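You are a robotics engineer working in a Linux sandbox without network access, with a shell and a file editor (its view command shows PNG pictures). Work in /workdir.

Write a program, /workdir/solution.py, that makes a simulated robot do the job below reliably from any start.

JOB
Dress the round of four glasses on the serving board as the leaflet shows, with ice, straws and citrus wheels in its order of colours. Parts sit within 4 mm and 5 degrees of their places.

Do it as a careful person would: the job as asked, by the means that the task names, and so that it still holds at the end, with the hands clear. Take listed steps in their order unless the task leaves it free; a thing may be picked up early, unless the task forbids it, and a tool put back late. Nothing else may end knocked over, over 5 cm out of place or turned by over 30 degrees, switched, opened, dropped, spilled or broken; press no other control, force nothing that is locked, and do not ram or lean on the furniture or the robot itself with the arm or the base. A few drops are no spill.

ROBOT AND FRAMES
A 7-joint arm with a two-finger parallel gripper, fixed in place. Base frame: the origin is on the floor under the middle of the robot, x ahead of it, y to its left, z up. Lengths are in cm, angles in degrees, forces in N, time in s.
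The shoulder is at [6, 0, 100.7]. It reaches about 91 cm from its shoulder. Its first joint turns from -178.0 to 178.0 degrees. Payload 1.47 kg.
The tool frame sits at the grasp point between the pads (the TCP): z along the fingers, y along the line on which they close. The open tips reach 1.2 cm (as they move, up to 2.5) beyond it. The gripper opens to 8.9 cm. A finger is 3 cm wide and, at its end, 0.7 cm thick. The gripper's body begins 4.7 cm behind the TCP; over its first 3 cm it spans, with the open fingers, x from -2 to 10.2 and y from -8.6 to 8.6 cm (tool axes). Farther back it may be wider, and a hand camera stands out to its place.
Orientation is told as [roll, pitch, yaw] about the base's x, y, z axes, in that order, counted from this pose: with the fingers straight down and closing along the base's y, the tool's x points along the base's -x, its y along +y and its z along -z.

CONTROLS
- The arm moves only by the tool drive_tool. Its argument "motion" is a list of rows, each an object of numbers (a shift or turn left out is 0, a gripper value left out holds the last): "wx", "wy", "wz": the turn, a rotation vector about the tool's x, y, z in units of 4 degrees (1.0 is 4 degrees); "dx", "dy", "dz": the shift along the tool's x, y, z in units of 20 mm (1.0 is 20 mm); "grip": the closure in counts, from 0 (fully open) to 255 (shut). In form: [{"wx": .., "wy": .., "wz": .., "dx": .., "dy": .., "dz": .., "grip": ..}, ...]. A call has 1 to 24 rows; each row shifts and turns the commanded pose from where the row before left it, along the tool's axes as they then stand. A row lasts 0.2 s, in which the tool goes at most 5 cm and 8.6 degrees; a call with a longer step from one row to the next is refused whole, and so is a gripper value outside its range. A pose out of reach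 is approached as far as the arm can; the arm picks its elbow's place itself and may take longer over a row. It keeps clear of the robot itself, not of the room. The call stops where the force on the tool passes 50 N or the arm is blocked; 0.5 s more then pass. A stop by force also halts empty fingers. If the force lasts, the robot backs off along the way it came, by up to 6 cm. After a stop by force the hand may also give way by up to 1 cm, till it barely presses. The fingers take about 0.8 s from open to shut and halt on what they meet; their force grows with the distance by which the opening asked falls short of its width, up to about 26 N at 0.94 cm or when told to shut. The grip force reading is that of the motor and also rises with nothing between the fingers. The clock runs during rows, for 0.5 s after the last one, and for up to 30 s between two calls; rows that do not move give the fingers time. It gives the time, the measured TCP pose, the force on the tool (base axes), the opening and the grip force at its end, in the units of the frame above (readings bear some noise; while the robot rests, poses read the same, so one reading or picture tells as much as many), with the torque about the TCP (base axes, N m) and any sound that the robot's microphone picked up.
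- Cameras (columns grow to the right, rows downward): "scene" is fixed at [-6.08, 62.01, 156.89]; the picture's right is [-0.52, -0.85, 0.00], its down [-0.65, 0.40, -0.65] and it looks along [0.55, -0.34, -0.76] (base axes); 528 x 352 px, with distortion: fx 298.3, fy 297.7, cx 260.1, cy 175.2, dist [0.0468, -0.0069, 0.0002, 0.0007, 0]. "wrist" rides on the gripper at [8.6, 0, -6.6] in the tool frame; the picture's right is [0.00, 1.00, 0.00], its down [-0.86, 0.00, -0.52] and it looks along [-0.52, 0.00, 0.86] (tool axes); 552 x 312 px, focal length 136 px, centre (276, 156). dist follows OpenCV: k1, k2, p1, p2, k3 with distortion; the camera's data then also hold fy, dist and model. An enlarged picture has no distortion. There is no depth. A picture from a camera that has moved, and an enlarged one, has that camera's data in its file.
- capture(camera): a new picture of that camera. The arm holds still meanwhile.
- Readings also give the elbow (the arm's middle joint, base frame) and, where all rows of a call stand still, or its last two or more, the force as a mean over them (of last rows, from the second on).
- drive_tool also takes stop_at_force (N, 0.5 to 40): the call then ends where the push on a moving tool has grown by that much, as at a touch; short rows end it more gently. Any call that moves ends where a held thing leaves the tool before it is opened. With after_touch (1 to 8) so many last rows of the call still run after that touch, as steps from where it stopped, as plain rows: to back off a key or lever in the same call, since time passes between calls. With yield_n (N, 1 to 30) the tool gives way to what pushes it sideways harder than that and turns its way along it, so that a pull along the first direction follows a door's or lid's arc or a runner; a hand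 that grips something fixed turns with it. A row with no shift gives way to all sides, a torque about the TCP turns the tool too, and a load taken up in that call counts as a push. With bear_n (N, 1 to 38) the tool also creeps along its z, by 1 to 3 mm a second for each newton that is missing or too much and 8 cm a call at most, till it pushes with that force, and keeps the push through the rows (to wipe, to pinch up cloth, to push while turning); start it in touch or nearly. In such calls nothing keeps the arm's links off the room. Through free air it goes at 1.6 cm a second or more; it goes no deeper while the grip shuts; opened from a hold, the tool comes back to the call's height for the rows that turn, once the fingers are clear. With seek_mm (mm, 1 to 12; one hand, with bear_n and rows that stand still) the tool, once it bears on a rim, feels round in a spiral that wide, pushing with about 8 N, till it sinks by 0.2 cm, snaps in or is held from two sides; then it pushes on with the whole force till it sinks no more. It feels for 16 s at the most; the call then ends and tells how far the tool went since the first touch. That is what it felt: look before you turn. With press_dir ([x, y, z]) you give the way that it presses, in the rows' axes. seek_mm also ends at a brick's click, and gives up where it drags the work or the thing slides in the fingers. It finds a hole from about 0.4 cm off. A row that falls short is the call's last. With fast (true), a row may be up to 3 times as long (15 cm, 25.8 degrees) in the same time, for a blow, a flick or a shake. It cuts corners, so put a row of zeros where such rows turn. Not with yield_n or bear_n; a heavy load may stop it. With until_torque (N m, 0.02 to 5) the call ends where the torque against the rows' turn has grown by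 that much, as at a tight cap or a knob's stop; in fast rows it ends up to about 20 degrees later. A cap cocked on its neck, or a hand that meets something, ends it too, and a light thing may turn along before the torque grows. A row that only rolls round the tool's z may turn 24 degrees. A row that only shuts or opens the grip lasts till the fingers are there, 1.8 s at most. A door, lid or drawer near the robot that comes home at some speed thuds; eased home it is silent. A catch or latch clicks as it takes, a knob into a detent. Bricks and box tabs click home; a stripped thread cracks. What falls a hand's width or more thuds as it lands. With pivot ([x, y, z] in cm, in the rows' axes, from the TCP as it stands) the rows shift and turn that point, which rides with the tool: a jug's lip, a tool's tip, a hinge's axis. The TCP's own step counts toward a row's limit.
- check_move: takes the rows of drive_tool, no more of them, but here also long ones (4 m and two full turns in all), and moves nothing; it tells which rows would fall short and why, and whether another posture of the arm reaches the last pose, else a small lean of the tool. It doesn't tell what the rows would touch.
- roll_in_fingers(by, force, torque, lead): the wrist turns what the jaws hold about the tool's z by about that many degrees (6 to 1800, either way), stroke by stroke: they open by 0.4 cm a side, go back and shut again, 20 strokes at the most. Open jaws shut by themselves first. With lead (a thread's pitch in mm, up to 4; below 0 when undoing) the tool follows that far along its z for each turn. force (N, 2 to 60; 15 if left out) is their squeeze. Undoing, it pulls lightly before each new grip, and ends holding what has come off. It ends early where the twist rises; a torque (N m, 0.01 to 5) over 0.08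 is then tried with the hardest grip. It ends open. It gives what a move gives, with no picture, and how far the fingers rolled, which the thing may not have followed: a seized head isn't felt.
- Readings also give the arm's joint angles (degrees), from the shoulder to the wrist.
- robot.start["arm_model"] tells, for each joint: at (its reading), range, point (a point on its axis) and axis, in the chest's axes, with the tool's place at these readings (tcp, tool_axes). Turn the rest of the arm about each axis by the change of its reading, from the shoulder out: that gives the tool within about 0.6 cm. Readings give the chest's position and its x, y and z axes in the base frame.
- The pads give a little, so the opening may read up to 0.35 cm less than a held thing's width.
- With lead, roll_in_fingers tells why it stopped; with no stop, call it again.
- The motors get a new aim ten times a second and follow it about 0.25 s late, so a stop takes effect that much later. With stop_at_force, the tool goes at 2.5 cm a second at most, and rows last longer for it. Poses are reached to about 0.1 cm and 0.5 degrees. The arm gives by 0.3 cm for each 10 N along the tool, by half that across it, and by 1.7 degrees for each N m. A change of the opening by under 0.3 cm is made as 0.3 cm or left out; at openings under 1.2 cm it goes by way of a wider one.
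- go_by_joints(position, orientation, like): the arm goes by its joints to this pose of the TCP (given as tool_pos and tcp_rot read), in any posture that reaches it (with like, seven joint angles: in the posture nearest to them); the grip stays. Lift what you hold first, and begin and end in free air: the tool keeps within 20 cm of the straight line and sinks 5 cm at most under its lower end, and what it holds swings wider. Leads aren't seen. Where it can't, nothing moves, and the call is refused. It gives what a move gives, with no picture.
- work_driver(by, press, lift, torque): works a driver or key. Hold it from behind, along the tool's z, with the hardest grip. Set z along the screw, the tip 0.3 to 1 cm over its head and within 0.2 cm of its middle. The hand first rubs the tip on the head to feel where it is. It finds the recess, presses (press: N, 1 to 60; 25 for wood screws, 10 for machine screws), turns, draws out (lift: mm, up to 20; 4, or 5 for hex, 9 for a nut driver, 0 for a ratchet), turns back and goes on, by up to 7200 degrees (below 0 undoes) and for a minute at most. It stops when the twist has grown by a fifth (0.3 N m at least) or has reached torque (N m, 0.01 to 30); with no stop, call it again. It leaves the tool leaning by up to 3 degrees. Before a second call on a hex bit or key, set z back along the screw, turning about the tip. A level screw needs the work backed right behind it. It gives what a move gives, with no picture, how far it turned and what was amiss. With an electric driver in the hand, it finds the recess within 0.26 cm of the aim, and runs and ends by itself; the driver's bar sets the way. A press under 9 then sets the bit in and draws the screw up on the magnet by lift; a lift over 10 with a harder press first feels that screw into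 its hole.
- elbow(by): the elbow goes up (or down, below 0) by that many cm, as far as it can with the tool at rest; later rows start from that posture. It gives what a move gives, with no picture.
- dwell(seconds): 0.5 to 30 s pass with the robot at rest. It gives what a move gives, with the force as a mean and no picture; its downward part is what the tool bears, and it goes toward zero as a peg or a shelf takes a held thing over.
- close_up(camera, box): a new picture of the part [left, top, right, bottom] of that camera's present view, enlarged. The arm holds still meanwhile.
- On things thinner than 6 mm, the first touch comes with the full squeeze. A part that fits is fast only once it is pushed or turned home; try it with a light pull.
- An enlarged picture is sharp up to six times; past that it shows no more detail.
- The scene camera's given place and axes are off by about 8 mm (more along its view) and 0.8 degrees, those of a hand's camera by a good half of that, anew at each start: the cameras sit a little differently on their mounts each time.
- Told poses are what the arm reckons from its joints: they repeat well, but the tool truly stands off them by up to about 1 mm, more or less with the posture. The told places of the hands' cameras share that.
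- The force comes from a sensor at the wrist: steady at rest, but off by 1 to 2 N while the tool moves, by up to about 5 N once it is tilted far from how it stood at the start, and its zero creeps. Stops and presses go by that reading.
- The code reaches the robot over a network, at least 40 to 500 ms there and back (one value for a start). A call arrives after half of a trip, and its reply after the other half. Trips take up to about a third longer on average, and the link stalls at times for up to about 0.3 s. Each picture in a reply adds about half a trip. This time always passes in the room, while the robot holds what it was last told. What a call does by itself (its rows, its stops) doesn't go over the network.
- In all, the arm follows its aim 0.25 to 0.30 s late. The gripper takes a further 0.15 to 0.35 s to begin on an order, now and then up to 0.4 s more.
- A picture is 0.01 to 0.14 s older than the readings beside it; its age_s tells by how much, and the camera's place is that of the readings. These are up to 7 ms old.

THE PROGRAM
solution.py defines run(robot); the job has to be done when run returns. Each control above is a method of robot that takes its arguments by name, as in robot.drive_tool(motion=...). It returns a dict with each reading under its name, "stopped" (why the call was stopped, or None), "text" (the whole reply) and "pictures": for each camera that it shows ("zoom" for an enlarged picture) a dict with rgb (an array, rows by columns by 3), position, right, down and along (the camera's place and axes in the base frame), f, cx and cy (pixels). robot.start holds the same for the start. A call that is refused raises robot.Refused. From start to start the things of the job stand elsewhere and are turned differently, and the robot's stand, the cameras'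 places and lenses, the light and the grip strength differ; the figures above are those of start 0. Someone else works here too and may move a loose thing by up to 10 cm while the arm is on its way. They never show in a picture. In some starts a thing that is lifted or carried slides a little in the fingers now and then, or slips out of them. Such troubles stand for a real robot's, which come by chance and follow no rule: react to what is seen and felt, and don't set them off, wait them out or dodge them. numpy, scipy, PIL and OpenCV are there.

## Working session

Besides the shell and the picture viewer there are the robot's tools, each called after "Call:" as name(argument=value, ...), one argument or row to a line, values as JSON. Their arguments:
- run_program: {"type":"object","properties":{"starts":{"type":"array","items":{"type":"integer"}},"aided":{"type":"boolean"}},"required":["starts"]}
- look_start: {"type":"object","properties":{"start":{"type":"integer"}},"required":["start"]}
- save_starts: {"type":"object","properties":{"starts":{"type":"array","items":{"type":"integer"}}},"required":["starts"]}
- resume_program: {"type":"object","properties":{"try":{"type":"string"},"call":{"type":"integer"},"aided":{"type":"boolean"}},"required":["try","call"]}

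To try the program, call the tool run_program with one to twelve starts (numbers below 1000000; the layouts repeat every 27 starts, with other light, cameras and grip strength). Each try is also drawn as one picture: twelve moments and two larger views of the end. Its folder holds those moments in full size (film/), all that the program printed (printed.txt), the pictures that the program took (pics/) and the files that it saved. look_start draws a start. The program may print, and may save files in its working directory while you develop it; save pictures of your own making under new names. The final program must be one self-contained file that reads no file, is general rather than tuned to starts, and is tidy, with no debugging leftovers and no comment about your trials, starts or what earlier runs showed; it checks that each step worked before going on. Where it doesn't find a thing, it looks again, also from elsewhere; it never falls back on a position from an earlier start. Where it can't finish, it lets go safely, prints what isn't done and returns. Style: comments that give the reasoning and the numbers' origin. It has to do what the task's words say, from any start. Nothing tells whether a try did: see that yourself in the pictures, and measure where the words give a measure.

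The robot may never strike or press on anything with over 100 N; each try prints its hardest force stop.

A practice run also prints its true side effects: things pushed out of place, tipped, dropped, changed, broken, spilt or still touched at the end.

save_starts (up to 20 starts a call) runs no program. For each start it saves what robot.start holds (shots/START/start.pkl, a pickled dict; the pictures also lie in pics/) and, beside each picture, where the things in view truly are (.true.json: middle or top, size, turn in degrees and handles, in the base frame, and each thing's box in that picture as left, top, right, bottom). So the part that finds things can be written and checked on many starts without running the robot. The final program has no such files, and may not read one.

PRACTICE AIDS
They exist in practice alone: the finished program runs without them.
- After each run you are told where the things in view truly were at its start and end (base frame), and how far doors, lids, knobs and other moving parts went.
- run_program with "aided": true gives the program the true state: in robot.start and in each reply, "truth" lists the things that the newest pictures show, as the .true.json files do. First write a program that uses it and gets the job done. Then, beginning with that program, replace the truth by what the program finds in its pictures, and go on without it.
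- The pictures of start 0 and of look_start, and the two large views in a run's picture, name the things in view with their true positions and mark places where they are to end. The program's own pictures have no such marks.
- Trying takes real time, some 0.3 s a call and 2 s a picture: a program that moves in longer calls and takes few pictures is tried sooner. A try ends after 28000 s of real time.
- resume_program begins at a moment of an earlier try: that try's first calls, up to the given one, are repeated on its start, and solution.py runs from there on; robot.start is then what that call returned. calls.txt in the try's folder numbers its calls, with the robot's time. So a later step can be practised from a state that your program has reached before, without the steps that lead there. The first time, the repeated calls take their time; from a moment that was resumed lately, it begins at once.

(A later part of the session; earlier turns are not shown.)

```bash
cd /workdir && cat src/a_head.py src/f_room.py src/g_arm.py
```

```text
"""Dress a round of four highball glasses on the serving board, as the leaflet shows.

The steps follow the leaflet: glasses into the recesses, an ice block into each glass, a straw
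behind each block, the citrus wheels onto the rims.  Everything is measured with the wrist camera,
whose mounting error is first calibrated on the board.  Each part is measured where it stands, again
in the fingers, and again where it was put; what is off is put right before the next step.

Lengths are in cm and angles in degrees.  The board's frame has x along the row of recesses, to the
right for someone who faces the brass plate, and y away from the plate.
"""
import itertools
from collections import Counter, namedtuple

import cv2
import numpy as np
from scipy.spatial.transform import Rotation

# ---------------------------------------------------------------------------------------------
# The things of the job (sizes measured on the parts)
# ---------------------------------------------------------------------------------------------
TABLE_GUESS = 74.0          # usual table height; only the first guess for the calibration
MAT = 0.6                   # thickness of the bar mat, on which glasses and ice may stand
BOARD = np.array([35.0, 9.1, 2.2])
RECESS_R, RECESS_DEPTH, PITCH = 2.9, 1.0, 8.5
GLASS_R, GLASS_H, GLASS_FLOOR = 2.75, 13.5, 1.2
RIM_R = 2.65                # middle line of the 2 mm wall
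ICE_W, ICE_H, ICE_ROUNDING = 2.8, 8.8, 0.2
STRAW_R, STRAW_H = 0.35, 19.0
WHEEL_R, WHEEL_T = 2.4, 0.7
WHEEL_HANG = 0.6            # a wheel's middle hangs this far under the edge that carries it
LEAFLET = np.array([42.2, 30.3])
LEAFLET_SLOPE, LEAFLET_FOOT = 60.3, 0.4

# Hues as angles in the plane of log(red / green) and log(green / blue): on the parts, and in print.
HUES = {"green": 134.0, "yellow": 85.0, "orange": 59.0, "blue": -131.0}
STRAW_INKS = {"green": 128.0, "yellow": 58.0, "orange": 12.0, "blue": -95.0}
WHEEL_INKS = {"green": 101.0, "yellow": 81.0, "orange": 52.0, None: None}

# Places, from the leaflet's view from above, scaled by the board's length; (x, y) from the middle
# of each recess.
ICE_AT = np.array([0.0, -0.1])
STRAW_AT = np.array([0.0, 1.95])
WHEEL_AT = np.array([2.62, 0.0])

OPEN = 8.88                 # the gripper at 0 counts; it is shut at 255
UP = np.array([0.0, 0.0, 1.0])

# How each kind of part is held.
#   width: of the part;  opening, release: of the fingers as they come and go
#   tender: it bears only a light grip
#   depth: how far the pads reach over it, and so also how far it can slide and still be held
#   lift: what frees it from its seat;  lean: that of the fingers at which the camera sees it best
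Grip = namedtuple("Grip", "width opening release tender depth lift lean")
GRIPS = {
    "glass": Grip(5.5, 8.0, 7.0, False, 4.8, 4.0, 25),
    "ice": Grip(2.8, 4.8, 4.2, False, 1.1, 4.0, 5),
    "straw": Grip(0.7, 2.6, 1.4, True, 2.6, 7.0, 15),
    "wheel": Grip(0.7, 2.6, 1.5, True, 1.7, 4.5, 10),
}


class Trouble(Exception):
    """A step did not work out; the text says what was seen or felt."""


# ---------------------------------------------------------------------------------------------
# Geometry
# ---------------------------------------------------------------------------------------------
def unit(v):
    return v / np.maximum(np.linalg.norm(v, axis=-1, keepdims=True), 1e-9)


def heading(angle):
    """The level unit vector at this angle from the base's x."""
    a = np.radians(angle)
    return np.stack([np.cos(a), np.sin(a), np.zeros_like(a)], -1)


def bearing(v):
    return np.degrees(np.arctan2(v[..., 1], v[..., 0]))


def wrap(angle, period=360.0):
    return (angle + period / 2) % period - period / 2


def at_height(point, z):
    return np.array([point[0], point[1], z], float)


def apart(a, b):
    """Distance seen from above."""
    return float(np.hypot(a[0] - b[0], a[1] - b[1]))


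def turn(rotvec):
    """Rotation matrix for a rotation vector in degrees."""
    return cv2.Rodrigues(np.radians(np.asarray(rotvec, float)))[0]


def turn_of(matrix):
    return Rotation.from_matrix(matrix).as_rotvec(degrees=True)


def angle_between(a, b):
    return float(np.degrees(np.arccos(np.clip(unit(a) @ unit(b), -1, 1))))


def swing(a, b):
    """The shortest rotation that takes direction a to direction b."""
    return turn(unit(np.cross(a, b)) * angle_between(a, b))


class Pose:
    """A place p and axes R (columns); a @ b chains poses, a(points) maps points outwards."""

    def __init__(self, p, R=None):
        self.p = np.array(p, float)
        self.R = np.eye(3) if R is None else R

    def __matmul__(self, other):
        return Pose(self(other.p), self.R @ other.R)

    def __call__(self, points):
        return np.asarray(points, float) @ self.R.T + self.p

    def inverse(self):
        return Pose(-self.R.T @ self.p, self.R.T)

    def shifted(self, by):
        return Pose(self.p + by, self.R)

    def lifted_to(self, z):
        return Pose(at_height(self.p, z), self.R)

    def nudged(self, x):
        """Moved by x[:3] and turned by x[3:6] (degrees), both along its own axes."""
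        return self @ Pose(x[:3], turn(x[3:6]))

    @property
    def axis(self):
        return self.R[:, 2]

    @property
    def yaw(self):
        return float(bearing(self.R[:, 0]))

    @property
    def tilt(self):
        return angle_between(self.axis, UP)


def upright(point, yaw=0.0):
    return Pose(point, turn(UP * yaw))


# ---------------------------------------------------------------------------------------------
# What stands on the table, and the room that the hand needs
# ---------------------------------------------------------------------------------------------
class Thing:
    """A thing on the table.

    `score` tells how well it was seen.  `served` marks one that has been put in its place on the board,
    `fallen` one that was found in a way in which only a fall leaves it.
    """

    # Middle and half sizes in the thing's own frame.  The leaflet's prop is counted in with it.
    BODIES = {
        "glass": (-UP * GLASS_H / 2, [GLASS_R, GLASS_R, GLASS_H / 2]),
        "ice": (-UP * ICE_H / 2, [ICE_W / 2, ICE_W / 2, ICE_H / 2]),
        "straw": (-UP * STRAW_H / 2, [STRAW_R, STRAW_R, STRAW_H / 2]),
        "wheel": (0 * UP, [WHEEL_R, WHEEL_T / 2, WHEEL_R]),
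        "board": (-UP * BOARD[2] / 2, BOARD / 2),
        "leaflet": ([0, LEAFLET[1] / 2, -4], [LEAFLET[0] / 2, LEAFLET[1] / 2, 4]),
        "bump": (0 * UP, [0.5, 0.5, 0.5]),
    }

    def __init__(self, kind, pose, colour=None, score=1.0, fallen=False):
        self.kind, self.pose, self.colour, self.score = kind, pose, colour, score
        self.centre, self.half = (np.array(v, float) for v in self.BODIES[kind])
        self.served, self.fallen = False, fallen

    def __str__(self):
        return f"{self.colour} {self.kind}" if self.colour else self.kind

    @property
    def middle(self):
        return self.pose(self.centre)

    @property
    def lying(self):
        return abs(self.pose.axis[2]) < 0.7

    def distance(self, points):
        """Distance of points from the thing's surface, negative inside.  A glass is hollow."""
        x, y, z = np.moveaxis(np.abs((points - self.middle) @ self.pose.R), -1, 0)
        if self.kind == "glass":
            gaps = [np.abs(np.hypot(x, y) - RIM_R) - (GLASS_R - RIM_R), z - self.half[2]]
        elif self.kind == "straw":
            gaps = [np.hypot(x, y) - STRAW_R, z - self.half[2]]
        elif self.kind == "wheel":
            gaps = [np.hypot(x, z) - WHEEL_R, y - self.half[1]]
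        else:
            gaps = [x - self.half[0], y - self.half[1], z - self.half[2]]
        return np.linalg.norm(np.maximum(gaps, 0), axis=0) + np.minimum(np.max(gaps, 0), 0)

    def balls(self):
        """Balls (x, y, z, radius) in its own frame that enclose it as it is carried, and may slide."""
        radius = self.half[0] * (1.5 if self.kind == "ice" else 1.1)
        reach, slide = self.half[2] - radius, GRIPS[self.kind].depth
        return np.array([[*(self.centre + UP * t), radius]
                         for t in np.linspace(-reach - slide, reach, int(reach + slide) + 1)])


def fingertip(width):
    """How far the fingers reach beyond the TCP: 1.2 cm when open, 2.5 cm when shut."""
    return 1.2 + 1.3 * max(0.0, 1 - (width / OPEN) ** 2) ** 0.8


def finger_balls(width, side):
    """Balls (x, y, z, radius) in the tool's frame that fill one finger: pad, bar and links."""
    y, tip = width / 2, fingertip(width)
    balls = [(x, y + 0.35, tip - back, 0.35) for x in (-1.15, -0.4, 0.4, 1.15) for back in (0.35, 1.1, 1.9)]
    balls += [(x, y + 0.65, tip - back, 0.65) for x in (-0.5, 0.5) for back in (1.5, 2.7, 3.9)]
    balls += [(0, y + 1.5, tip - 4.9, 1.1), (0, y + 3.1, tip - 6.3, 1.15)]
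    return np.array(balls) * [1, side, 1, 1]


def finger_mask(view, tool, width):
    """The part of a wrist picture that the fingers cover."""
    mask = np.zeros(view.rgb.shape[:2], np.float32)
    for side in -1, 1:
        balls = finger_balls(width, side)
        corners = np.array(list(itertools.product((-1, 1), repeat=3)))
        hull = balls[:, None, :3] + corners * (balls[:, None, 3:] + [0.25, 0.02, 0.1])
        pixels = view.project(tool(hull.reshape(-1, 3))).clip(-3000, 3000)
        cv2.fillConvexPoly(mask, cv2.convexHull(np.int32(pixels)), 1.0)
    return mask


# The rest of the hand, as measured in pictures of it: body, wrist, plug box, camera and bracket.
BODY_BALLS = np.array([(0, y, -6.8, 2.1) for y in (-2.6, 0, 2.6)] + [(0, 0, -10, 3.6)]
                      + [(0, 0, z, 4.3) for z in (-14, -18, -22, -26)]
                      + [(-4.4, 0, z, 2.3) for z in (-9.6, -11)]
                      + [(8.6, 0, -6.8, 2.1), (6.2, 0, -9, 1.8), (4, 0, -11, 1.8)])


class Room:
    """The table's height and all things that have been found on it."""

    def __init__(self):
        self.table = TABLE_GUESS
        self.things = []
        # The hand travels over anything that it may not know of: the leaflet, until that is found.
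        self.headroom = 28.0

    def add(self, kind, pose, colour=None):
        self.things.append(Thing(kind, pose, colour))
        return self.things[-1]

    def loose(self, kind, colour=None):
        return [thing for thing in self.things
                if (thing.kind, thing.colour, thing.served) == (kind, colour, False)]

    def gap(self, centres, radii, without=()):
        """For each set of balls, its least distance from any thing."""
        gaps = np.full(centres.shape[:-1], 99.0)
        for thing in self.things:
            if thing not in without:
                gaps = np.minimum(gaps, thing.distance(centres))
        return (gaps - radii).min(-1)


# ---------------------------------------------------------------------------------------------
# The arm
# ---------------------------------------------------------------------------------------------
UPPER_ARM, FOREARM = 29.8, 35.1     # shoulder to elbow to wrist, from the arm's model
UPPER_ARM_KINK, FOREARM_KINK = 10.15, 12.75     # between these lines and the links' roll axes
WRIST_OFFSET, HAND_LENGTH = 7.6, 24.7
DOWNWARD = np.diag([-1.0, 1.0, -1.0])       # the tool's axes at roll = pitch = yaw = 0
PICTURE = np.array([552, 312])
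TOUCHED = "as much as was asked"    # how a stop at a touch is told
FINGERS_ROW = 182                   # the open fingers show below this row of the wrist picture


# strain: how awkward a posture is, with 1 for about the arm's limit
Posture = namedtuple("Posture", "strain angles wrist elbow")


class Refusal(Trouble):
    """The robot has refused a call, and nothing has moved."""


class Slipped(Trouble):
    """The held part has left the fingers."""


def tool_axes(side, lean):
    """Fingers down, the camera towards the bearing `side`; then the fingers lean out that way."""
    return turn(UP * side) @ turn([0, -lean, 0]) @ np.diag([1.0, -1.0, -1.0])


def between(a, b, step, turning):
    """Poses on the straight way from a to b, `step` cm and `turning` degrees apart at the most."""
    way, twist = b.p - a.p, turn_of(a.R.T @ b.R)
    count = int(max(np.linalg.norm(way) / step, np.linalg.norm(twist) / turning)) + 1
    return [Pose(a.p + t * way, a.R @ turn(t * twist)) for t in np.arange(1, count + 1) / count]


def stacked(poses):
    return np.array([pose.p for pose in poses]), np.array([pose.R for pose in poses])


def dot(a, b):
    return (a * b).sum(-1, keepdims=True)


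def corner_angle(a, b, opposite):
    """A triangle's angle between the sides a and b, in radians."""
    return np.arccos(np.clip((a ** 2 + b ** 2 - opposite ** 2) / (2 * a * b), -1, 1))


def over(value, easy, limit):
    """0 up to the easy value, 1 at the limit."""
    return np.maximum((value - easy) / (limit - easy), 0) ** 2


class Arm:
    """Moves the hand through the room, and takes pictures with it."""

    def __init__(self, robot, room):
        self.robot, self.room = robot, room
        start = robot.start
        self.shoulder = np.add(start["chest position"], start["arm_model"]["point"][1])
        self.note(start)
        self.modelled = self.pose.shifted(-np.array(start["chest position"]))
        whole = View(start["pictures"]["wrist"])
        self.lens, self.focal = self.pose.inverse() @ whole.told, whole.f
        self.mount = np.zeros(6)        # the camera's error, once calibrated
        self.reach = UPPER_ARM + FOREARM    # of the wrist; less is assumed after falling short
        self.attempt = 0                # each further attempt at a step looks from other places
        self.held, self.grasp = None, None      # the part in the fingers; its pose in the tool's frame

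    def note(self, reply):
        axes = Rotation.from_euler("xyz", reply["tcp_rot"], degrees=True).as_matrix()
        self.pose = Pose(reply["tool_pos"], axes @ DOWNWARD)
        self.width, self.squeeze = reply["grip_width"], reply["grasp_force"]
        self.force, self.torque = np.array(reply["contact_force"]), np.array(reply["ft_torque"])
        self.angles = np.array(reply["joint angles"])

    def call(self, control, **arguments):
        """Use one of the robot's controls, and keep up with its readings."""
        try:
            reply = getattr(self.robot, control)(**arguments)
        except self.robot.Refused as refusal:
            raise Refusal(f"{control} was refused: {refusal}") from None
        if "tool_pos" in reply:
            self.note(reply)
        stopped = reply.get("stopped") or ""
        if self.held and ("left the tool" in stopped or self.width < 0.2):
            raise Slipped(f"the {self.held} slipped out of the fingers")
        if stopped and TOUCHED not in stopped:
            raise Trouble(f"the arm was stopped: {stopped}")
        return reply

    def outward(self, point):
        return float(bearing(point - self.shoulder))

    # ----- judging poses -----
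    def posture(self, poses):
        """The plain posture for each pose: the elbow upright over the line from shoulder to wrist."""
        p, R = stacked(poses)
        z = R[:, :, 2]
        flange = p - HAND_LENGTH * z - self.shoulder
        forearm = unit(flange * [1, 1, 0])
        # The wrist sits beside the tool's axis, on the forearm's side; a few rounds settle where.
        for _ in range(12):
            offset = unit(forearm - dot(forearm, z) * z)
            wrist = flange - WRIST_OFFSET * offset
            out, span = unit(wrist * [1, 1, 0]), np.linalg.norm(wrist, axis=1, keepdims=True)
            rise = np.arcsin(wrist[:, 2:] / span)
            at_wrist = corner_angle(span, FOREARM, UPPER_ARM)
            dip = rise - at_wrist - np.radians(FOREARM_KINK)
            forearm = unit(forearm + 2 * (np.cos(dip) * out + np.sin(dip) * UP))
        elbow = wrist - FOREARM * (np.cos(rise - at_wrist) * out + np.sin(rise - at_wrist) * UP)
        side, hinge = np.cross(UP, out), np.cross(forearm, z)
        angles = np.degrees(np.hstack([
            np.arctan2(out[:, 1:2], out[:, :1]),
            np.arctan2(dot(elbow, out), elbow[:, 2:]) - np.radians(UPPER_ARM_KINK),
            0 * span,
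            np.pi - corner_angle(UPPER_ARM, FOREARM, span) + np.radians(UPPER_ARM_KINK + FOREARM_KINK),
            np.arctan2(dot(np.cross(side, hinge), forearm), dot(side, hinge)),
            np.arccos(np.clip(dot(forearm, z), -1, 1)),
            np.arctan2(dot(np.cross(offset, R[:, :, 0]), z), dot(offset, R[:, :, 0]))]))
        roll, bend, twist = np.abs(angles[:, 4:5]), angles[:, 5:6], np.abs(angles[:, 6:])
        # Limits: the arm stretched or folded, the wrist straight or wound up, the elbow at the mast.
        # A straight wrist does little harm while the hand stays in the arm's plane.
        short = self.reach - span
        strain = (over(-short, -5.9, -1.4) + over(-short, -1.2, -0.6) + over(-span, -34, -25)
                  + over(-bend, -35, -18) * np.interp(roll, [15, 45], [0.4, 1]) + over(bend, 135, 160)
                  + over(roll, 55, 90) + over(twist, 125, 165)
                  + over(-dot(wrist, out), -20, -12) + over(-dot(elbow, out), 12, 22))
        return Posture(strain[:, 0], angles, wrist + self.shoulder, elbow + self.shoulder)

    def tool_at(self, angles):
        """The tool's pose at these joint angles."""
        model, pose = self.robot.start["arm_model"], Pose(self.robot.start["chest position"])
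        for point, axis, change in zip(model["point"], model["axis"], angles - model["at"]):
            axes = turn(np.multiply(axis, change))
            pose = pose @ Pose(point - axes @ point, axes)
        return pose @ self.modelled

    def judge(self, poses, width, without=(), margin=1.5, headroom=None, laden=False):
        """A cost for each pose, from posture and nearness to things; up to about 1 it will do."""
        strain, _, wrist, elbow = self.posture(poses)
        balls = [BODY_BALLS, finger_balls(width, -1), finger_balls(width, 1)]
        if laden and self.held:
            part = self.held.balls()
            balls.append(np.c_[self.grasp(part[:, :3]), part[:, 3]])
        balls = np.vstack(balls)
        p, R = stacked(poses)
        forearm = wrist[:, None] + np.linspace(0, 0.6, 4)[:, None] * (elbow - wrist)[:, None]
        centres = np.hstack([forearm, p[:, None] + balls[:, :3] @ R.transpose(0, 2, 1)])
        radii = np.r_[[6.0] * 4, balls[:, 3]]
        heights = centres[..., 2] - radii - self.room.table
        cost = strain + over(-self.room.gap(centres, radii, without), -margin, -0.2)
        # Low things (tray, tins, the garnish stand) aren't mapped, so only fingers come near the table.
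        cost += over(-heights[:, :4 + len(BODY_BALLS)].min(1), -6, -2.5)
        if headroom:
            cost += over(-heights.min(1), -headroom - 0.5, -headroom)
        return cost

    # ----- moving -----
    def rows(self, poses):
        """Rows that lead from the present pose through the given ones."""
        rows = []
        for here, there in zip([self.pose] + poses, poses):
            step = here.inverse() @ there
            values = np.r_[step.p / 2, turn_of(step.R) / 4]
            rows.append(dict(zip(("dx", "dy", "dz", "wx", "wy", "wz"), map(float, values))))
        return rows

    def drive(self, poses, touch=None):
        """Go through the poses.  With `touch` (N), stop at a touch, and tell whether there was one."""
        options = {"stop_at_force": touch} if touch else {}
        for first in range(0, len(poses), 24):
            if self.call("drive_tool", motion=self.rows(poses[first:first + 24]), **options)["stopped"]:
                return True
        return False

    def slide(self, goal, touch=None, step=3.0, turning=6.0):
        """Go straight to the goal, in rows of `step` cm and `turning` degrees at the most."""
        touched = self.drive(between(self.pose, goal, step, turning), touch)
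        if not touched and not self.is_at(goal):
            self.reach = max(self.reach - 0.3, UPPER_ARM + FOREARM - 1.5)
            raise Trouble("the arm fell short of its goal")
        return touched

    def is_at(self, goal):
        return (np.linalg.norm(goal.p - self.pose.p) < 0.6
                and np.linalg.norm(turn_of(self.pose.R.T @ goal.R)) < 2.5)

    def twist(self, pose):
        """By how much the camera's side of the hand is turned away from outwards."""
        return wrap(bearing((swing(pose.axis, -UP) @ pose.R)[:, 0]) - self.outward(pose.p))

    def corner(self, pose, height):
        """The pose raised to that height, and drawn in or out if the arm doesn't reach it there."""
        if height <= pose.p[2]:
            return pose
        pulls = np.array([0, -3, 3, -6, 6, -10, 10, -15, -20])
        options = [pose.lifted_to(height).shifted(pull * heading(self.outward(pose.p))) for pull in pulls]
        return options[np.argmin(np.maximum(self.posture(options).strain, 0.4) + 0.02 * np.abs(pulls))]

    def route(self, goal):
        """The best way to the goal: straight up, across by the joints, and straight down."""
        ends = max(self.judge([self.pose, goal], self.width, margin=2.5, laden=True).max(), 0.3)
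        headroom = self.room.headroom if apart(self.pose.p, goal.p) > 5 else None
        routes = []
        for rise in np.arange(0, 44, 2.0):
            height = min(self.pose.p[2], goal.p[2]) + rise
            first, last = self.corner(self.pose, height), self.corner(goal, height)
            now, begin, end = self.posture([self.pose, first, last]).angles
            begin = self.angles + wrap(begin - now)
            count = int(np.abs(end - begin).max() / 4) + 2
            across = [self.tool_at(angles) for angles in np.linspace(begin, end, count)] + [last]
            upright_legs = between(self.pose, first, 2.0, 6.0) + between(last, goal, 2.0, 6.0)
            worst = max(self.judge(across, self.width, margin=2.5, headroom=headroom, laden=True).max(),
                        self.judge(upright_legs, self.width, margin=2.5, laden=True).max())
            routes.append((max(worst, ends) + 0.01 * rise, first, across, end))
            if worst <= ends:
                break
        cost, first, across, angles = min(routes, key=lambda entry: entry[0])
        if cost > ends + 2:
            raise Trouble("there is no clear way for the hand")
        return first, across, angles

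    def travel(self, goal):
        """Go to a pose in free air.

        The way across goes by the joints, since long rows would let the elbow drift far sideways.
        """
        first, across, angles = self.route(goal)
        if first is not self.pose:
            self.slide(first, step=4.0)
        last = across[-1]
        orientation = Rotation.from_matrix(last.R @ DOWNWARD).as_euler("xyz", degrees=True)
        try:
            self.call("go_by_joints", position=last.p.tolist(), orientation=orientation.tolist(),
                      like=angles.tolist())
        except Refusal:
            for pose in across:
                self.slide(pose, step=4.0)
        if np.linalg.norm(goal.p - self.pose.p) > 0.2:
            self.slide(goal, step=4.0)

    def grip(self, width):
        counts = int(np.clip(round(255 * (1 - width / OPEN)), 0, 255))
        self.call("drive_tool", motion=[{"grip": counts}])

    # ----- looking -----
    def aim(self, tools, point, radius):
        """Where a ball shows in the whole wrist picture from these poses, and its radius in pixels."""
        p, R = stacked(tools)
        local = self.lens.inverse()(np.einsum("ni,nij->nj", point - p, R))
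        depth = np.maximum(local[:, 2], 1.0)
        return local[:, :2] / depth[:, None] * self.focal + PICTURE / 2, radius * self.focal / depth

    def picture(self, points, radius):
        """An enlarged picture, from where the hand is, that shows balls round the points."""
        aims = [self.aim([self.pose], point, radius) for point in np.atleast_2d(points)]
        low = np.min([pixel[0] - size for pixel, size in aims], 0)
        high = np.max([pixel[0] + size for pixel, size in aims], 0)
        # The box keeps the picture's shape (23 by 13), and enlarges it six times at the most.
        centre = (low + high) / 2
        box = np.array([23, 13]) * int(np.clip(np.ceil(((high - low) / [23, 13]).max()), 4, 24))
        corner = np.clip(np.round(centre - box / 2), 0, PICTURE - box).astype(int)
        reply = self.call("close_up", camera="wrist", box=[int(v) for v in (*corner, *(corner + box))])
        view = View(reply["pictures"]["zoom"], self.mount)
        view.fingers = finger_mask(view, self.pose, self.width)
        return view

    def look(self, point, radius, camera, facing=None):
        """Picture the ball round the point with the camera as near to that place as the arm allows."""
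        out = self.outward(camera)
        facing = self.outward(point) if facing is None else facing
        axes = [(0.3 * (twist / 45) ** 2, tool_axes(facing + twist, lean))
                for twist in (0, -20, 20, -45, 45, -70, 70) for lean in range(-15, 70, 8)]
        places = [(abs(pull) / 12 + rise / 12, camera + pull * heading(out) + rise * UP)
                  for pull in (0, -3, -6, -10, -15, -20, -26, 4, 8, 13, 19) for rise in (0, 3, 7, 12)]
        costs, tools = zip(*[(a + b, Pose(place - R @ self.lens.p, R)) for a, R in axes for b, place in places])
        pixel, size = self.aim(tools, point, radius)
        # The ball is to show near the picture's middle, above the fingers.
        cut = np.maximum(pixel[:, 1] + size - FINGERS_ROW, 0) + np.maximum(size - pixel[:, 1], 0)
        costs = (np.array(costs) + 2 * self.posture(tools).strain + (cut / 15) ** 2
                 + (((pixel - [276, 130]) / [300, 150]) ** 2).sum(1))
        best = np.argsort(costs)[:300]
        judged = self.judge([tools[i] for i in best], self.width, margin=3.0,
                            headroom=self.room.headroom, laden=True)
        self.travel(tools[best[np.argmin(costs[best] + 2 * judged)]])
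        return self.picture(point, radius)

    def look_round(self, point, radius, height, aside, back=0.0, sides=(-90, 90)):
        """Pictures from several sides, which together tell how far away a thing is."""
        out = self.outward(point) + 40 * np.sin(2.4 * self.attempt)
        cameras = [at_height(point + aside * heading(out + side) - back * heading(out), height)
                   for side in sides]
        cameras.sort(key=lambda camera: apart(camera, self.pose.p))
        return [self.look(point, radius, camera) for camera in cameras]
```

```bash
cd /workdir && cat src/i_hand.py
```

```text
# ---------------------------------------------------------------------------------------------
# Taking hold of parts
# ---------------------------------------------------------------------------------------------
IDLE = 0.45     # the grip force reads under this with nothing between fingers that are still apart


def pad_points(width):
    """Points of a pad's face, 3 by 2.2 cm, in the tool's middle plane."""
    x, z = np.meshgrid(np.linspace(-1.5, 1.5, 13), fingertip(width) - np.linspace(0, 2.2, 12))
    return np.stack([x, 0 * x, z], -1).reshape(-1, 3)


def bite(thing, lean):
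    """The tool's pose in the part's frame, such that the pads lie centrally over its upper end."""
    grip, axes = GRIPS[thing.kind], tool_axes(0, lean)
    pad = pad_points(grip.width) @ axes.T
    # A leaning pad touches with a corner only, and has to reach farther for the same hold.
    depth = grip.depth + 0.5 * abs(np.sin(np.radians(2 * lean))) * (thing.kind == "ice")
    edge = pad[:, 2].min() + depth
    top = thing.centre[2] + thing.half[2]
    return Pose(UP * top - at_height(pad[pad[:, 2] < edge].mean(0), edge), axes)


def holds(thing):
    """The ways to hold a part: how much each is disliked, and the tool's pose in the part's frame."""
    if not thing.lying:
        return [(((lean - GRIPS[thing.kind].lean) / 60) ** 2, bite(thing, lean)) for lean in range(-25, 70, 5)]
    # A lying part is stood up by leaning the hand one way to take it, and the other way to put it.
    if thing.kind != "straw":
        return [(0.0, bite(thing, lean)) for lean in range(-60, 90, 5)]
    # A straw rolls into corners, so it is taken wherever there is room, best with upright fingers.
    return [(back / 20 + (90 - abs(lean)) / 150, bite(thing, lean).shifted(-UP * back))
            for lean in (-75, -60, -45, 70, 80, 90) for back in (0, 2, 4, 6)]


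def way_out(thing):
    """The direction in which a part comes free."""
    return thing.pose.axis if thing.kind == "straw" and not thing.lying else UP


def hovering(thing, tool, gap):
    """Where the fingers are `gap` over a part.  Leaning far, they come from behind, which saves reach."""
    up = UP if thing.lying else thing.pose.axis
    behind = (tool.axis @ up) * up - tool.axis
    way = up + behind * np.interp(angle_between(-tool.axis, up), [35, 55], [0, 1]) * (not thing.lying)
    return tool.shifted(way * (GRIPS[thing.kind].depth + 2 * thing.lying + gap))


def equivalents(thing):
    """The part's frame, turned in all ways that leave the part the same; fingers close along y."""
    pose = thing.pose
    step = {"ice": 90, "wheel": 180}.get(thing.kind, 15)
    level = bearing(pose.R[2]) if step == 15 else 0.0      # turns a round part's y level
    frames = [pose.nudged([0, 0, 0, 0, 0, level + angle]) for angle in range(0, 360, step)]
    if not thing.lying:
        return frames
    if thing.kind != "glass":
        frames += [frame.nudged([0, 0, 2 * thing.centre[2], 180, 0, 0]) for frame in frames]
    return [frame for frame in frames if abs(frame.R[2, 1]) < 0.14]


class Hand:
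    """Picks parts up, and keeps track of how they sit in the fingers."""

    def __init__(self, arm):
        self.arm, self.room = arm, arm.room
        self.origin = None      # where the held part was taken from, and how it was lifted out
        self.mishaps = 0        # since it was taken; after several, a new hold is worth trying

    def put_costs(self, kind, goals, hold):
        """How hard it is to bring a part to each of the goals, which are pairs (cost, pose)."""
        tools = [goal @ hold for _, goal in goals]
        above = self.arm.posture([tool.shifted(UP * (14 if kind == "straw" else 4)) for tool in tools]).strain
        there = self.arm.judge(tools, GRIPS[kind].release)
        return np.array([cost for cost, _ in goals]) + np.maximum(there, above)

    def choose(self, thing, goals):
        """The part's frame and the tool's pose for the grasp that best suits both ends of the way."""
        grip, frames, options = GRIPS[thing.kind], equivalents(thing), []
        pad = pad_points(grip.width)
        for liking, hold in holds(thing):
            tools = [frame @ hold for frame in frames]
            if thing.lying:
                # The pads keep 3.5 mm over whatever the part may rest on.
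                floors = [frame(UP * hold.p[2])[2] - thing.half[0] + 0.35 for frame in frames]
                tools = [tool.shifted(UP * max(0, floor - tool(pad)[:, 2].min()))
                         for tool, floor in zip(tools, floors)]
            lifted = [tool.shifted(way_out(thing) * grip.lift) for tool in tools]
            before = [hovering(thing, tool, 1) for tool in tools]
            costs = np.max([self.arm.judge(poses, grip.opening, [thing])
                            for poses in (tools, lifted, before)], 0)
            costs += [0.1 * (self.arm.twist(tool) / 90) ** 2 for tool in tools]
            best = int(np.argmin(costs))
            if costs[best] < 2.2:
                cost = costs[best] + self.put_costs(thing.kind, goals, hold).min() + liking
                options.append((cost, frames[best], tools[best]))
        cost, frame, tool = min(options, key=lambda option: option[0], default=(np.inf, None, None))
        if cost > 6:
            raise Trouble(f"there is no room to take hold of the {thing}")
        return frame, tool

    def note_obstacle(self):
        """Remember that there is something at the fingertips that the pictures haven't told of."""
        arm = self.arm
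        for side in -1, 1:
            self.room.add("bump", arm.pose @ Pose([0, side * (arm.width / 2 + 0.35), fingertip(arm.width)]))

    def pick(self, thing, goals, lift=None):
        arm, grip = self.arm, GRIPS[thing.kind]
        if thing.kind == "straw" and thing.fallen and not thing.lying:
            lift = GLASS_H      # it may have dropped into a glass
        thing.pose, tool = self.choose(thing, goals)
        hold = thing.pose.inverse() @ tool
        arm.grip(grip.opening)
        arm.travel(hovering(thing, tool, 3))
        # A last look: the part may have been moved meanwhile, and this view is the grasp's own.
        view = arm.picture(thing.pose.p, 6 if thing.kind == "ice" else thing.half[0] + 1.5)
        spread = [0.02, 0.5, 0.5, 3, 0.02, 0.02] if thing.lying else [0.5, 0.5, 0.02, 0.02, 0.02, 3]
        if thing.kind == "straw":
            spread[3] = 1.0
        pose, support = refit([view], thing, spread, 0.7 * view.pixels_per_cm(thing.pose.p))
        if support < 0.4 or apart(pose.p, thing.pose.p) > 0.7:
            raise Trouble(f"the {thing} is no longer where it was measured")
        thing.pose = pose
        tool = pose @ hold
        arm.slide(hovering(thing, tool, 1))
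        if arm.slide(tool, touch=4, step=0.4) and np.linalg.norm(arm.pose.p - tool.p) > 0.3:
            self.note_obstacle()
            raise Trouble(f"the fingers met something on their way to the {thing}")
        if thing.kind == "straw" and thing.lying:
            # The pads have to get past the middle of 7 mm, so they feel for the table.
            if arm.slide(tool.shifted(-UP * 0.8), touch=2, step=0.1):
                arm.slide(arm.pose.shifted(UP * 0.2))
        self.close(grip)
        if arm.squeeze < 2 * IDLE or abs(arm.width - grip.width + 0.1) > 0.45:
            if arm.width > grip.width:
                self.note_obstacle()
            raise Trouble(f"the fingers closed to {arm.width:.1f} cm, and not on the {thing}")
        # The pads have brought the part to their middle plane.
        grasp = arm.pose.inverse() @ pose
        arm.held, arm.grasp = thing, Pose(grasp.p * [1, 0, 1], grasp.R)
        self.origin, self.mishaps = (self.held_pose(), way_out(thing) * (lift or grip.lift)), 0
        self.room.things.remove(thing)
        arm.slide(arm.pose.shifted(self.origin[1]), step=0.8)
        if thing.kind == "glass" and not thing.lying and self.regard() > grip.depth / 2:
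            self.put_back()
            raise Trouble("the glass slid too far in the fingers to be carried")

    def close(self, grip):
        """Close the fingers on a part.

        Straws and fruit dent from 7 N on, and the jaws press with 20 N once they are asked for 1 mm
        less than is between them.  Asked for 0.7 mm less, they come to rest with anything from 0 to
        3 N, so they close anew until the hold is firm enough.
        """
        arm = self.arm
        arm.grip(grip.width - 0.07 if grip.tender else 0.0)
        for enough in [1.6] * 8 + [1.0] * 4:
            if arm.squeeze >= enough:
                break
            arm.grip(grip.opening)
            arm.grip(grip.width - 0.07)

    def held_pose(self):
        return self.arm.pose @ self.arm.grasp

    def tool_for(self, goal):
        return goal @ self.arm.grasp.inverse()

    def carry(self, goals, height):
        """Bring the held part to `height` over the handiest of the goals, which is returned."""
        costs = self.put_costs(self.arm.held.kind, goals, self.arm.grasp.inverse())
        goal = goals[int(np.argmin(costs))][1]
        self.arm.travel(self.tool_for(goal).shifted(UP * height))
        return goal

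    def regard(self, gauged=False):
        """Measure the part in the fingers, where it may have slid or swivelled between the pads.

        Returns how far it is from where it was thought to be.
        """
        arm, thing, pose = self.arm, self.arm.held, self.held_pose()
        length = {"ice": ICE_H, "straw": STRAW_H}.get(thing.kind, 0.0) + GRIPS[thing.kind].depth
        view = arm.picture(pose([[0, 0, 0], [0, 0, -length]]), 3.4 if thing.kind in ("glass", "wheel") else 2.2)
        if thing.kind == "glass":
            found, support = spot_held_glass(view, pose)
        elif thing.kind == "ice":
            found, support = fit_ice([view], pose, [0.01, 0.03, 0.3, 0.2, 3, 0.2], 12, whole=True)
        elif thing.kind == "straw":
            found, support = spot_held_straw(view, pose, thing.colour, gauged)
        else:
            # The wheel is seen edge on, with only its front edge clear; that can tell a slide, no more.
            found, support = fit_wheel([view], pose, thing.colour, [0.01, 0.1, 1, 0.3, 0.3], 25)
            found = found if pose.p[2] - found.p[2] > 0.4 else pose
        if mean_support(support) < 0.3:
            raise (Slipped if arm.squeeze < IDLE else Trouble)(f"the {thing} can't be seen in the fingers")
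        arm.grasp = arm.pose.inverse() @ found
        return np.linalg.norm(found.p - pose.p)

    def gauge(self, goal):
        """Set a straw's foot on a known surface.  Whatever its slide was, its height is then known."""
        self.lower(goal, 1.2, 0.9)
        pose = self.held_pose()
        self.arm.grasp = self.arm.pose.inverse() @ pose.shifted(pose.axis * (goal.p[2] - pose.p[2]))
        self.regard(gauged=True)
        self.arm.slide(self.arm.pose.shifted(UP * 1.0))

    def meets(self, goal):
        """Bring the held part to the goal, and tell whether it meets something on the way.

        In a light grip the part slides before the push suffices for a stop; but at rest the force
        reads to 0.3 N, which shows even that.
        """
        before = self.arm.force[2]
        return self.arm.slide(self.tool_for(goal), touch=3.5, step=0.4) or self.arm.force[2] - before > 1.2

    def lower(self, goal, clear, beyond, force=2.0):
        """Lower the held part, feeling for a touch from `clear` cm over the goal to `beyond` under it.

        Returns how far over the goal it came to rest.  The last stretch is slow, as a stop takes
        effect a quarter of a second late; before that, the force reads up to 2 N wrong.
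        """
        arm, tool = self.arm, self.tool_for(goal)
        arm.slide(tool.shifted(UP * clear))
        if not arm.slide(tool.shifted(UP * 0.5), touch=max(force, 3.5), step=0.3):
            arm.slide(tool.shifted(-UP * beyond), touch=force, step=0.1)
        return arm.pose.p[2] - tool.p[2]

    def release(self):
        """Let go, and draw the fingers off upwards."""
        arm, thing = self.arm, self.arm.held
        grip, thing.pose = GRIPS[thing.kind], self.held_pose()
        arm.held = None
        self.room.things.append(thing)
        arm.grip(grip.release)
        arm.slide(arm.pose.shifted(UP * (grip.depth + 2.5)), step=1.0)

    def lose(self):
        """Note that the held part has slipped out: back into its seat, or else straight down."""
        thing, (origin, lift) = self.arm.held, self.origin
        thing.pose = self.held_pose()
        fall = thing.middle - origin(thing.centre)
        if np.linalg.norm(np.cross(fall, unit(lift))) < 1:
            thing.pose = origin
        else:
            thing.pose = thing.pose.shifted(-UP * fall[2])
        self.arm.held = None
        self.room.things.append(thing)
        return thing

    def put_back(self):
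        """If a part is still held, set it down where it was taken from."""
        if not self.arm.held:
            return
        origin, lift = self.origin
        try:
            self.arm.travel(self.tool_for(origin).shifted(lift + UP * GRIPS[self.arm.held.kind].depth))
            self.arm.slide(self.tool_for(origin).shifted(lift), touch=3.5, step=0.3)
            self.arm.slide(self.tool_for(origin), touch=3.5, step=0.3)
            self.release()
        except Slipped:
            self.lose()
```

```bash
cd /workdir && cat src/j_job.py
```

```text
# ---------------------------------------------------------------------------------------------
# The job
# ---------------------------------------------------------------------------------------------
STEPS = ("glass", "ice", "straw", "wheel")
GLASS_DEPTH = GLASS_H - GLASS_FLOOR
SLIT = WHEEL_R + WHEEL_HANG
# What is accepted: the job's 4 mm and 5 degrees, less what the measurement may be out by.
NEAR_ENOUGH, STRAIGHT_ENOUGH = 0.28, 3.5
ATTEMPTS = 14       # at each part, before it is given up


class Missing(Trouble):
    """A part is not to be seen in the place where it was put."""


class Job:
    """Dresses the round.  A part of it is named by its kind and the index of its glass."""

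    def __init__(self, robot):
        self.room = Room()
        self.arm = Arm(robot, self.room)
        self.finder, self.hand = Finder(self.arm), Hand(self.arm)
        self.colours = {"glass": [None] * 4, "ice": [None] * 4}
        self.round = [{} for _ in range(4)]     # for each glass, by kind, what has been put there
        self.right = set()                      # the parts that have been seen to sit right
        self.attempts, self.misses = Counter(), Counter()

    @property
    def board(self):
        return self.finder.board.pose

    def place(self, kind, index):
        """Where a part belongs.  All but the glass go by the glass's rim, as it was last measured."""
        seat = upright(self.board([recess_x(index), 0, GLASS_H - RECESS_DEPTH]), self.board.yaw)
        if kind == "glass":
            return seat
        at = {"ice": [*ICE_AT, ICE_H - GLASS_DEPTH], "straw": [*STRAW_AT, STRAW_H - GLASS_DEPTH],
              "wheel": [*WHEEL_AT, -WHEEL_HANG]}[kind]
        return upright(at_height(self.round[index]["glass"].pose.p, seat.p[2]), seat.yaw) @ Pose(at)

    def goals(self, thing, index):
        """The ways in which a part may be turned in its place, each with a cost."""
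        kind, place = thing.kind, self.place(thing.kind, index)
        if kind == "straw" and thing.lying:
            # Any gap beside the ice will do at first.  The fingers close across it, and stop 5 cm short.
            middle = self.place("ice", index).p / 2 + self.place("glass", index).p / 2
            return [(0.0, upright(at_height(middle + STRAW_AT[1] * heading(side), place.p[2] + 5), side + turned))
                    for side in place.yaw + np.arange(0, 360, 90) for turned in (-90, 90)]
        angles = np.arange(0, 360, 180 if kind == "wheel" else 15)
        costs = np.zeros(len(angles))
        if kind == "ice":
            # The fingers don't fit into the glass beside the block, so it is let go over the rim.
            place = place.lifted_to(self.place("glass", index).p[2] + 2.5)
            costs = (angles % 90 != 0) * 0.8 + np.abs(wrap(angles, 90)) / 100
        if kind == "straw":
            # Fingers that close along the board hold the straw upright where it has no support.
            costs = 1.5 * np.abs(np.cos(np.radians(angles)))
        return [(cost, place.nudged([0, 0, 0, 0, 0, angle])) for cost, angle in zip(costs, angles)]

    def bring(self, index, height):
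        """Bring the held part to that height over its place, and measure it there.  Returns its yaw."""
        yaw = self.hand.carry(self.goals(self.arm.held, index), height).yaw
        self.hand.regard()
        return yaw

    def enter(self, thing, index):
        thing.served, thing.fallen, self.round[index][thing.kind] = True, False, thing

    def let_go(self, index):
        self.enter(self.arm.held, index)
        self.hand.release()

    def take_back(self, kind, index):
        """Lift a part out of its place, to put it there anew."""
        lift = {"glass": RECESS_DEPTH, "straw": GLASS_DEPTH, "wheel": SLIT}[kind] + 1.5
        thing = self.round[index][kind]
        self.hand.pick(thing, self.goals(thing, index), lift)
        self.round[index].pop(kind).served = False

    def find_rim(self, index, views=None):
        """Measure where a glass's rim is.

        Without views, this is done from where the hand hovers, so that the camera's error cancels.
        """
        glass = self.round[index]["glass"]
        views = views or [self.arm.picture(glass.pose.p, 4)]
        rim = views[0].project(glass.pose(circle(RIM_R)[0]))
        if len(views) == 1 and np.mean(views[0].inside(rim) & views[0].clear(rim)) < 0.25:
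            return      # the hand hides it, so the last measurement has to do
        spread = [0.5, 0.5, 0.2 if len(views) > 1 else 0.02, 0.02, 0.02, 0]
        pose, support = refit(views, glass, spread, 0.6 * views[0].pixels_per_cm(glass.pose.p))
        if support < 0.35:
            self.finder.follow_board()
            self.misses["rim", index] += 1
            if self.misses["rim", index] % 3 == 0:
                self.right.discard(("glass", index))
            raise Trouble("the glass is not where it was")
        self.misses["rim", index] = 0
        glass.pose = upright(pose.p)

    # ----- glasses -----
    def put_glass(self, index):
        arm, hand, hover = self.arm, self.hand, RECESS_DEPTH + GRIPS["glass"].depth + 1.2
        yaw = self.bring(index, hover)
        if not self.finder.board_stands(arm.picture(self.board([recess_x(index), 0, 0]), 11)):
            self.finder.follow_board()
            yaw = self.bring(index, hover)
        seat = upright(self.place("glass", index).p, yaw)
        # The recess leaves about 2 mm all round.  A foot that lands on its edge tries again nearby.
        for offset in 0 * UP, *circle(0.2, 4)[0], *circle(0.35, 8)[0]:
            if hand.lower(seat.shifted(offset), RECESS_DEPTH + 0.8, 0.6, 4) < RECESS_DEPTH / 2:
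                return self.let_go(index)
            arm.slide(arm.pose.shifted(UP * 0.7))
        raise Trouble("the glass would not go into its recess")

    def glass_is_right(self, index):
        glass, place = self.round[index]["glass"], self.place("glass", index)
        views = self.arm.look_round(place.p, 5, place.p[2] + 18, 6, 2)
        pose, support = refit(views, glass, [1, 1, 1, 8, 8, 0], 20)
        if support < 0.45:
            raise Missing("the glass is not in its recess")
        # A foot on the recess's edge tilts the glass by 10 degrees, which takes the rim 2 cm aside.
        seated = np.linalg.norm(pose.p - place.p) < 0.55
        glass.pose = upright(pose.p) if seated else pose
        return seated

    # ----- ice -----
    def put_ice(self, index):
        hand, hover = self.hand, ICE_H + 1
        yaw = self.bring(index, hover)
        self.find_rim(index)
        rim = self.place("glass", index).p[2]
        goal = upright(at_height(self.place("ice", index).p, rim), yaw)
        # The lowest corner of the pads stops 3 mm short of the rim.
        lowest = hand.tool_for(goal)(pad_points(self.arm.width))[:, 2].min()
        goal = goal.shifted(UP * (rim + 0.3 - lowest))
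        if hand.lower(goal, rim + hover - goal.p[2], 0.0) > 0.4:
            self.arm.slide(hand.tool_for(goal.lifted_to(rim + hover)))
            raise Trouble("the ice block met the rim")
        self.let_go(index)
        self.round[index]["ice"].pose = goal.lifted_to(self.place("ice", index).p[2])

    def ice_is_right(self, index):
        ice, rim = self.round[index]["ice"], self.place("glass", index).p
        views = self.arm.look_round(rim - 1.5 * UP, 4, rim[2] + 17, 4)
        self.find_rim(index, views)
        place = self.place("ice", index)
        pose, support = spot_ice_in(views, at_height(rim, place.p[2]))
        if mean_support(support) < 0.4:
            # Clear ice in clear glass is faint, so the fingers will have to feel for it.
            ice.pose = place
            return False
        ice.pose = pose
        # The straw needs the gap behind the block, so the block has to be nearer than the rest.
        return apart(pose.p, place.p) < 0.17 and abs(wrap(place.yaw - pose.yaw, 90)) < 2.2

    def nudge_ice(self, index):
        """Set the shut fingertips on the block, and slide and turn it by friction."""
        arm, ice, place = self.arm, self.round[index]["ice"], self.place("ice", index)
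        top, twist = at_height(ice.pose.p, place.p[2]), wrap(place.yaw - ice.pose.yaw, 90)
        mending = upright(place.p, twist) @ Pose(-top)
        # Halfway between the block's middle and its place, the fingers keep clear of the wall.
        tcp = (top + place.p) / 2 + UP * fingertip(0)
        tools = [Pose(tcp, tool_axes(arm.outward(top) + side - twist / 2, 0)) for side in range(-90, 91, 15)]
        costs = arm.judge(tools, 0, [ice]) + 0.05 * np.linspace(-1, 1, len(tools)) ** 2
        tool = tools[int(np.argmin(costs))]
        arm.grip(0)
        arm.travel(tool.shifted(UP * 6))
        if arm.slide(tool.shifted(UP * 0.6), touch=3.5, step=0.5):
            raise Trouble("the fingers met something over the ice block")
        if not arm.slide(tool.shifted(-UP * 0.6), touch=2, step=0.1):
            raise Missing("the fingers felt no ice block in the glass")
        # The arm gives 0.3 cm for 10 N, so 0.15 cm more adds about 5 N.
        arm.slide(arm.pose.shifted(-UP * 0.15))
        arm.slide(mending @ arm.pose, step=0.05, turning=1.5)
        arm.slide(arm.pose.shifted(UP * 6), step=1.0)
        ice.pose = upright(place.p, ice.pose.yaw + twist)

    # ----- straws -----
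    def put_straw(self, index):
        """Stand the straw on the glass's floor.  It stays up only if it leans by less than 2 degrees."""
        arm, hand, hover = self.arm, self.hand, GLASS_DEPTH + GRIPS["straw"].depth + 1
        if arm.held.lying:
            return self.park_straw(index)
        yaw = self.bring(index, hover)
        self.find_rim(index)
        on_ice = upright(self.place("ice", index).p + STRAW_H * UP, yaw)
        arm.slide(hand.tool_for(on_ice).shifted(UP * (hover - ICE_H)))
        met = hand.meets(on_ice.shifted(UP * 1.2))
        if not met:
            hand.gauge(on_ice)
            goal = upright(self.place("straw", index).p, yaw)
            # The gap behind the ice leaves about 2 mm either way.
            met = any(hand.meets(goal.shifted(UP * height)) for height in (ICE_H + 1, ICE_H - 1, 0.6))
        if met:
            arm.slide(arm.pose.lifted_to(hand.tool_for(on_ice).p[2] + hover - ICE_H))
            raise Trouble("the straw met the rim or the ice")
        arm.slide(hand.tool_for(goal).shifted(UP * 0.1), step=0.2)
        self.let_go(index)

    def park_straw(self, index):
        """Drop a straw that was picked up lying into a gap beside the ice, to take it anew by its end."""
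        arm, hand, rim = self.arm, self.hand, self.place("glass", index).p
        goal = hand.carry(self.goals(arm.held, index), 11)
        inward = unit((rim - goal.p) * [1, 1, 0])
        # The foot passes the rim well inside it, and comes to the ice 3.8 cm over the goal.
        if not hand.meets(goal.shifted(inward + 5.5 * UP)):
            for offset in 0, -0.2, 0.2:
                arm.slide(hand.tool_for(goal.shifted(offset * inward + 5.5 * UP)))
                if not hand.meets(goal.shifted(offset * inward + 2.8 * UP)):
                    hand.meets(goal)
                    return self.let_go(index)
        arm.slide(arm.pose.lifted_to(hand.tool_for(goal).p[2] + 11))
        raise Trouble("the fallen straw met the rim or the ice")

    def look_at_garnish(self, index):
        rim = self.place("glass", index).p
        views = self.arm.look_round(rim + 2 * UP, 7, rim[2] + 23, 6, 6)
        self.find_rim(index, views)
        return views

    def straw_is_right(self, index, views=None):
        views = views or self.look_at_garnish(index)
        straw, rim = self.round[index]["straw"], self.round[index]["glass"].pose.p
        place = self.place("straw", index)
        # A straw that has fallen over leans on the inside of the rim.
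        guesses = [place]
        for top in spot_tinted(views, around(rim, 7), straw.colour, place.p[2] - np.array([0.8, 1.6]), 0.25):
            rest = rim + unit((top - rim) * [1, 1, 0]) * (RIM_R - 0.1 - STRAW_R)
            guesses.append(Pose(top + 1.4 * unit(top - rest), swing(UP, top - rest)))
        pose, support = best_fit(fit_straw(views, guess, straw.colour, [0.7, 0.7, 0.3, 3, 3], 12)
                                 for guess in guesses)
        if mean_support(support) < 0.45:
            raise Missing("the straw can't be made out in the glass")
        straw.pose = pose
        # One that leans by more than it can stand rests on the wall or the ice, and may yet slide off.
        return pose.tilt < 2.3 and apart(straw.middle, place.p) < NEAR_ENOUGH

    # ----- wheels -----
    def put_wheel(self, index):
        """Let the wheel go just short of its seat; a push on the rim would rock the straw over."""
        arm, hand = self.arm, self.hand
        yaw = self.bring(index, 9)
        self.find_rim(index)
        goal = upright(self.place("wheel", index).p + 0.2 * UP, yaw)
        # The slit is 4 mm wide, and 9 mm at its mouth.
        for offset in 0, 0.25, -0.25, 0.5, -0.5:
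            if hand.lower(goal.shifted(offset * self.board.R[:, 0]), SLIT + 1, 0.0) < 1.0:
                return self.let_go(index)
            arm.slide(arm.pose.lifted_to(hand.tool_for(goal).p[2] + SLIT + 1))
        raise Trouble("the wheel's slit would not go over the rim")

    def wheel_is_right(self, index, views=None):
        views = views or self.look_at_garnish(index)
        wheel, place = self.round[index]["wheel"], self.place("wheel", index)
        pose, support = best_fit(
            fit_wheel(views, place.nudged([0, 0, 0, 0, 0, angle]), wheel.colour, [0.4, 0.6, 0.4, 3, 10], 12)
            for angle in (0, -12, 12))
        if mean_support(support) < 0.4:
            raise Missing("the wheel can't be made out on the rim")
        wheel.pose = pose
        return (np.linalg.norm(pose.p - place.p) < NEAR_ENOUGH
                and angle_between(pose.R[:, 1], place.R[:, 1]) < STRAIGHT_ENOUGH)

    # ----- the whole -----
    def wanted(self):
        """All the parts of the round, in the order of the leaflet's steps."""
        return [(kind, index) for kind in STEPS for index in range(4)
                if kind != "wheel" or self.colours[kind][index]]

    def next_part(self):
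        """The first part that is still to be put right, and can be."""
        for kind, index in self.wanted():
            ready = kind == "glass" or ("glass", index) in self.right
            if ready and (kind, index) not in self.right and self.attempts[kind, index] < ATTEMPTS:
                return kind, index

    def serve(self, kind, index):
        """One attempt at a part: put it in its place, see how it sits, and set about mending it."""
        put, is_right = {"glass": (self.put_glass, self.glass_is_right),
                         "ice": (self.put_ice, self.ice_is_right),
                         "straw": (self.put_straw, self.straw_is_right),
                         "wheel": (self.put_wheel, self.wheel_is_right)}[kind]
        held, placed = self.arm.held, kind in self.round[index]
        if held and (placed or self.hand.mishaps > 2
                     or (held.kind, held.colour) != (kind, self.colours[kind][index])):
            self.hand.put_back()
        if not placed:
            if not self.arm.held:
                thing = self.finder.locate(kind, self.colours[kind][index])
                self.hand.pick(thing, self.goals(thing, index))
            put(index)
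        if is_right(index):
            self.right.add((kind, index))
        elif kind == "ice":
            self.nudge_ice(index)
        else:
            self.take_back(kind, index)
        self.misses[kind, index] = 0

    def write_off(self, kind, index):
        """Count a part as loose again, and with a glass all that it held."""
        for lost in list(self.round[index]) if kind == "glass" else [kind]:
            self.round[index].pop(lost).served = False
            self.right.discard((lost, index))
        self.misses[kind, index] = 0

    def recover(self, trouble, kind, index):
        """Take note of a trouble, and get the hand clear."""
        arm, lost = self.arm, isinstance(trouble, Slipped) and self.hand.lose()
        print(f"Glass {index + 1}: {trouble}.")
        self.hand.mishaps += 1
        if isinstance(trouble, Hopeless):
            self.attempts[kind, index] = ATTEMPTS
        if isinstance(trouble, Missing):
            self.misses[kind, index] += 1
            if self.misses[kind, index] > 1:
                self.write_off(kind, index)
        if lost and lost.kind == kind and apart(lost.middle, self.place(kind, index).p) < 2:
            # What slips out right over its place has most likely dropped into it.
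            lost.pose = upright(self.place(kind, index).p, lost.pose.yaw)
            self.enter(lost, index)
        try:
            if not arm.held and arm.width < OPEN - 1:
                arm.grip(arm.width + 0.8)
            arm.slide(arm.pose.shifted(UP * 6), touch=10)
            if lost and not lost.served:
                self.finder.search_round(lost)
        except Slipped:
            self.hand.lose()
        except Trouble as further:
            print(f"While backing off: {further}.")

    def work(self):
        """Serve the parts in their order, until all are right or given up."""
        while part := self.next_part():
            self.arm.attempt = self.attempts[part]
            self.attempts[part] += 1
            try:
                self.serve(*part)
            except Trouble as trouble:
                self.recover(trouble, *part)
        self.hand.put_back()

    def review(self):
        """Look the garnish over once more, since a later step may have rocked a straw or a wheel."""
        for index in range(4):
            checks = {"straw": self.straw_is_right, "wheel": self.wheel_is_right}
            doubtful = {(kind, index) for kind in checks} & self.right
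            try:
                views = doubtful and self.look_at_garnish(index)
                doubtful -= {(kind, index) for kind, _ in doubtful if checks[kind](index, views)}
            except Trouble as trouble:
                print(f"Glass {index + 1}: {trouble}.")
            self.right -= doubtful

    def run(self):
        self.finder.find_board()
        self.colours["straw"], self.colours["wheel"] = self.finder.read(self.finder.survey())
        while self.next_part():
            self.work()
            self.review()
        undone = [part for part in self.wanted() if part not in self.right]
        for kind, index in undone:
            print(f"Not done: the {kind} of place {index + 1}.")
        if not undone:
            print("The round is dressed.")
        self.arm.look(self.board.p + 10 * UP, 12, self.board.p + 45 * UP)


def run(robot):
    try:
        Job(robot).run()
    except Trouble as trouble:
        print(f"The round is not dressed: {trouble}.")
```

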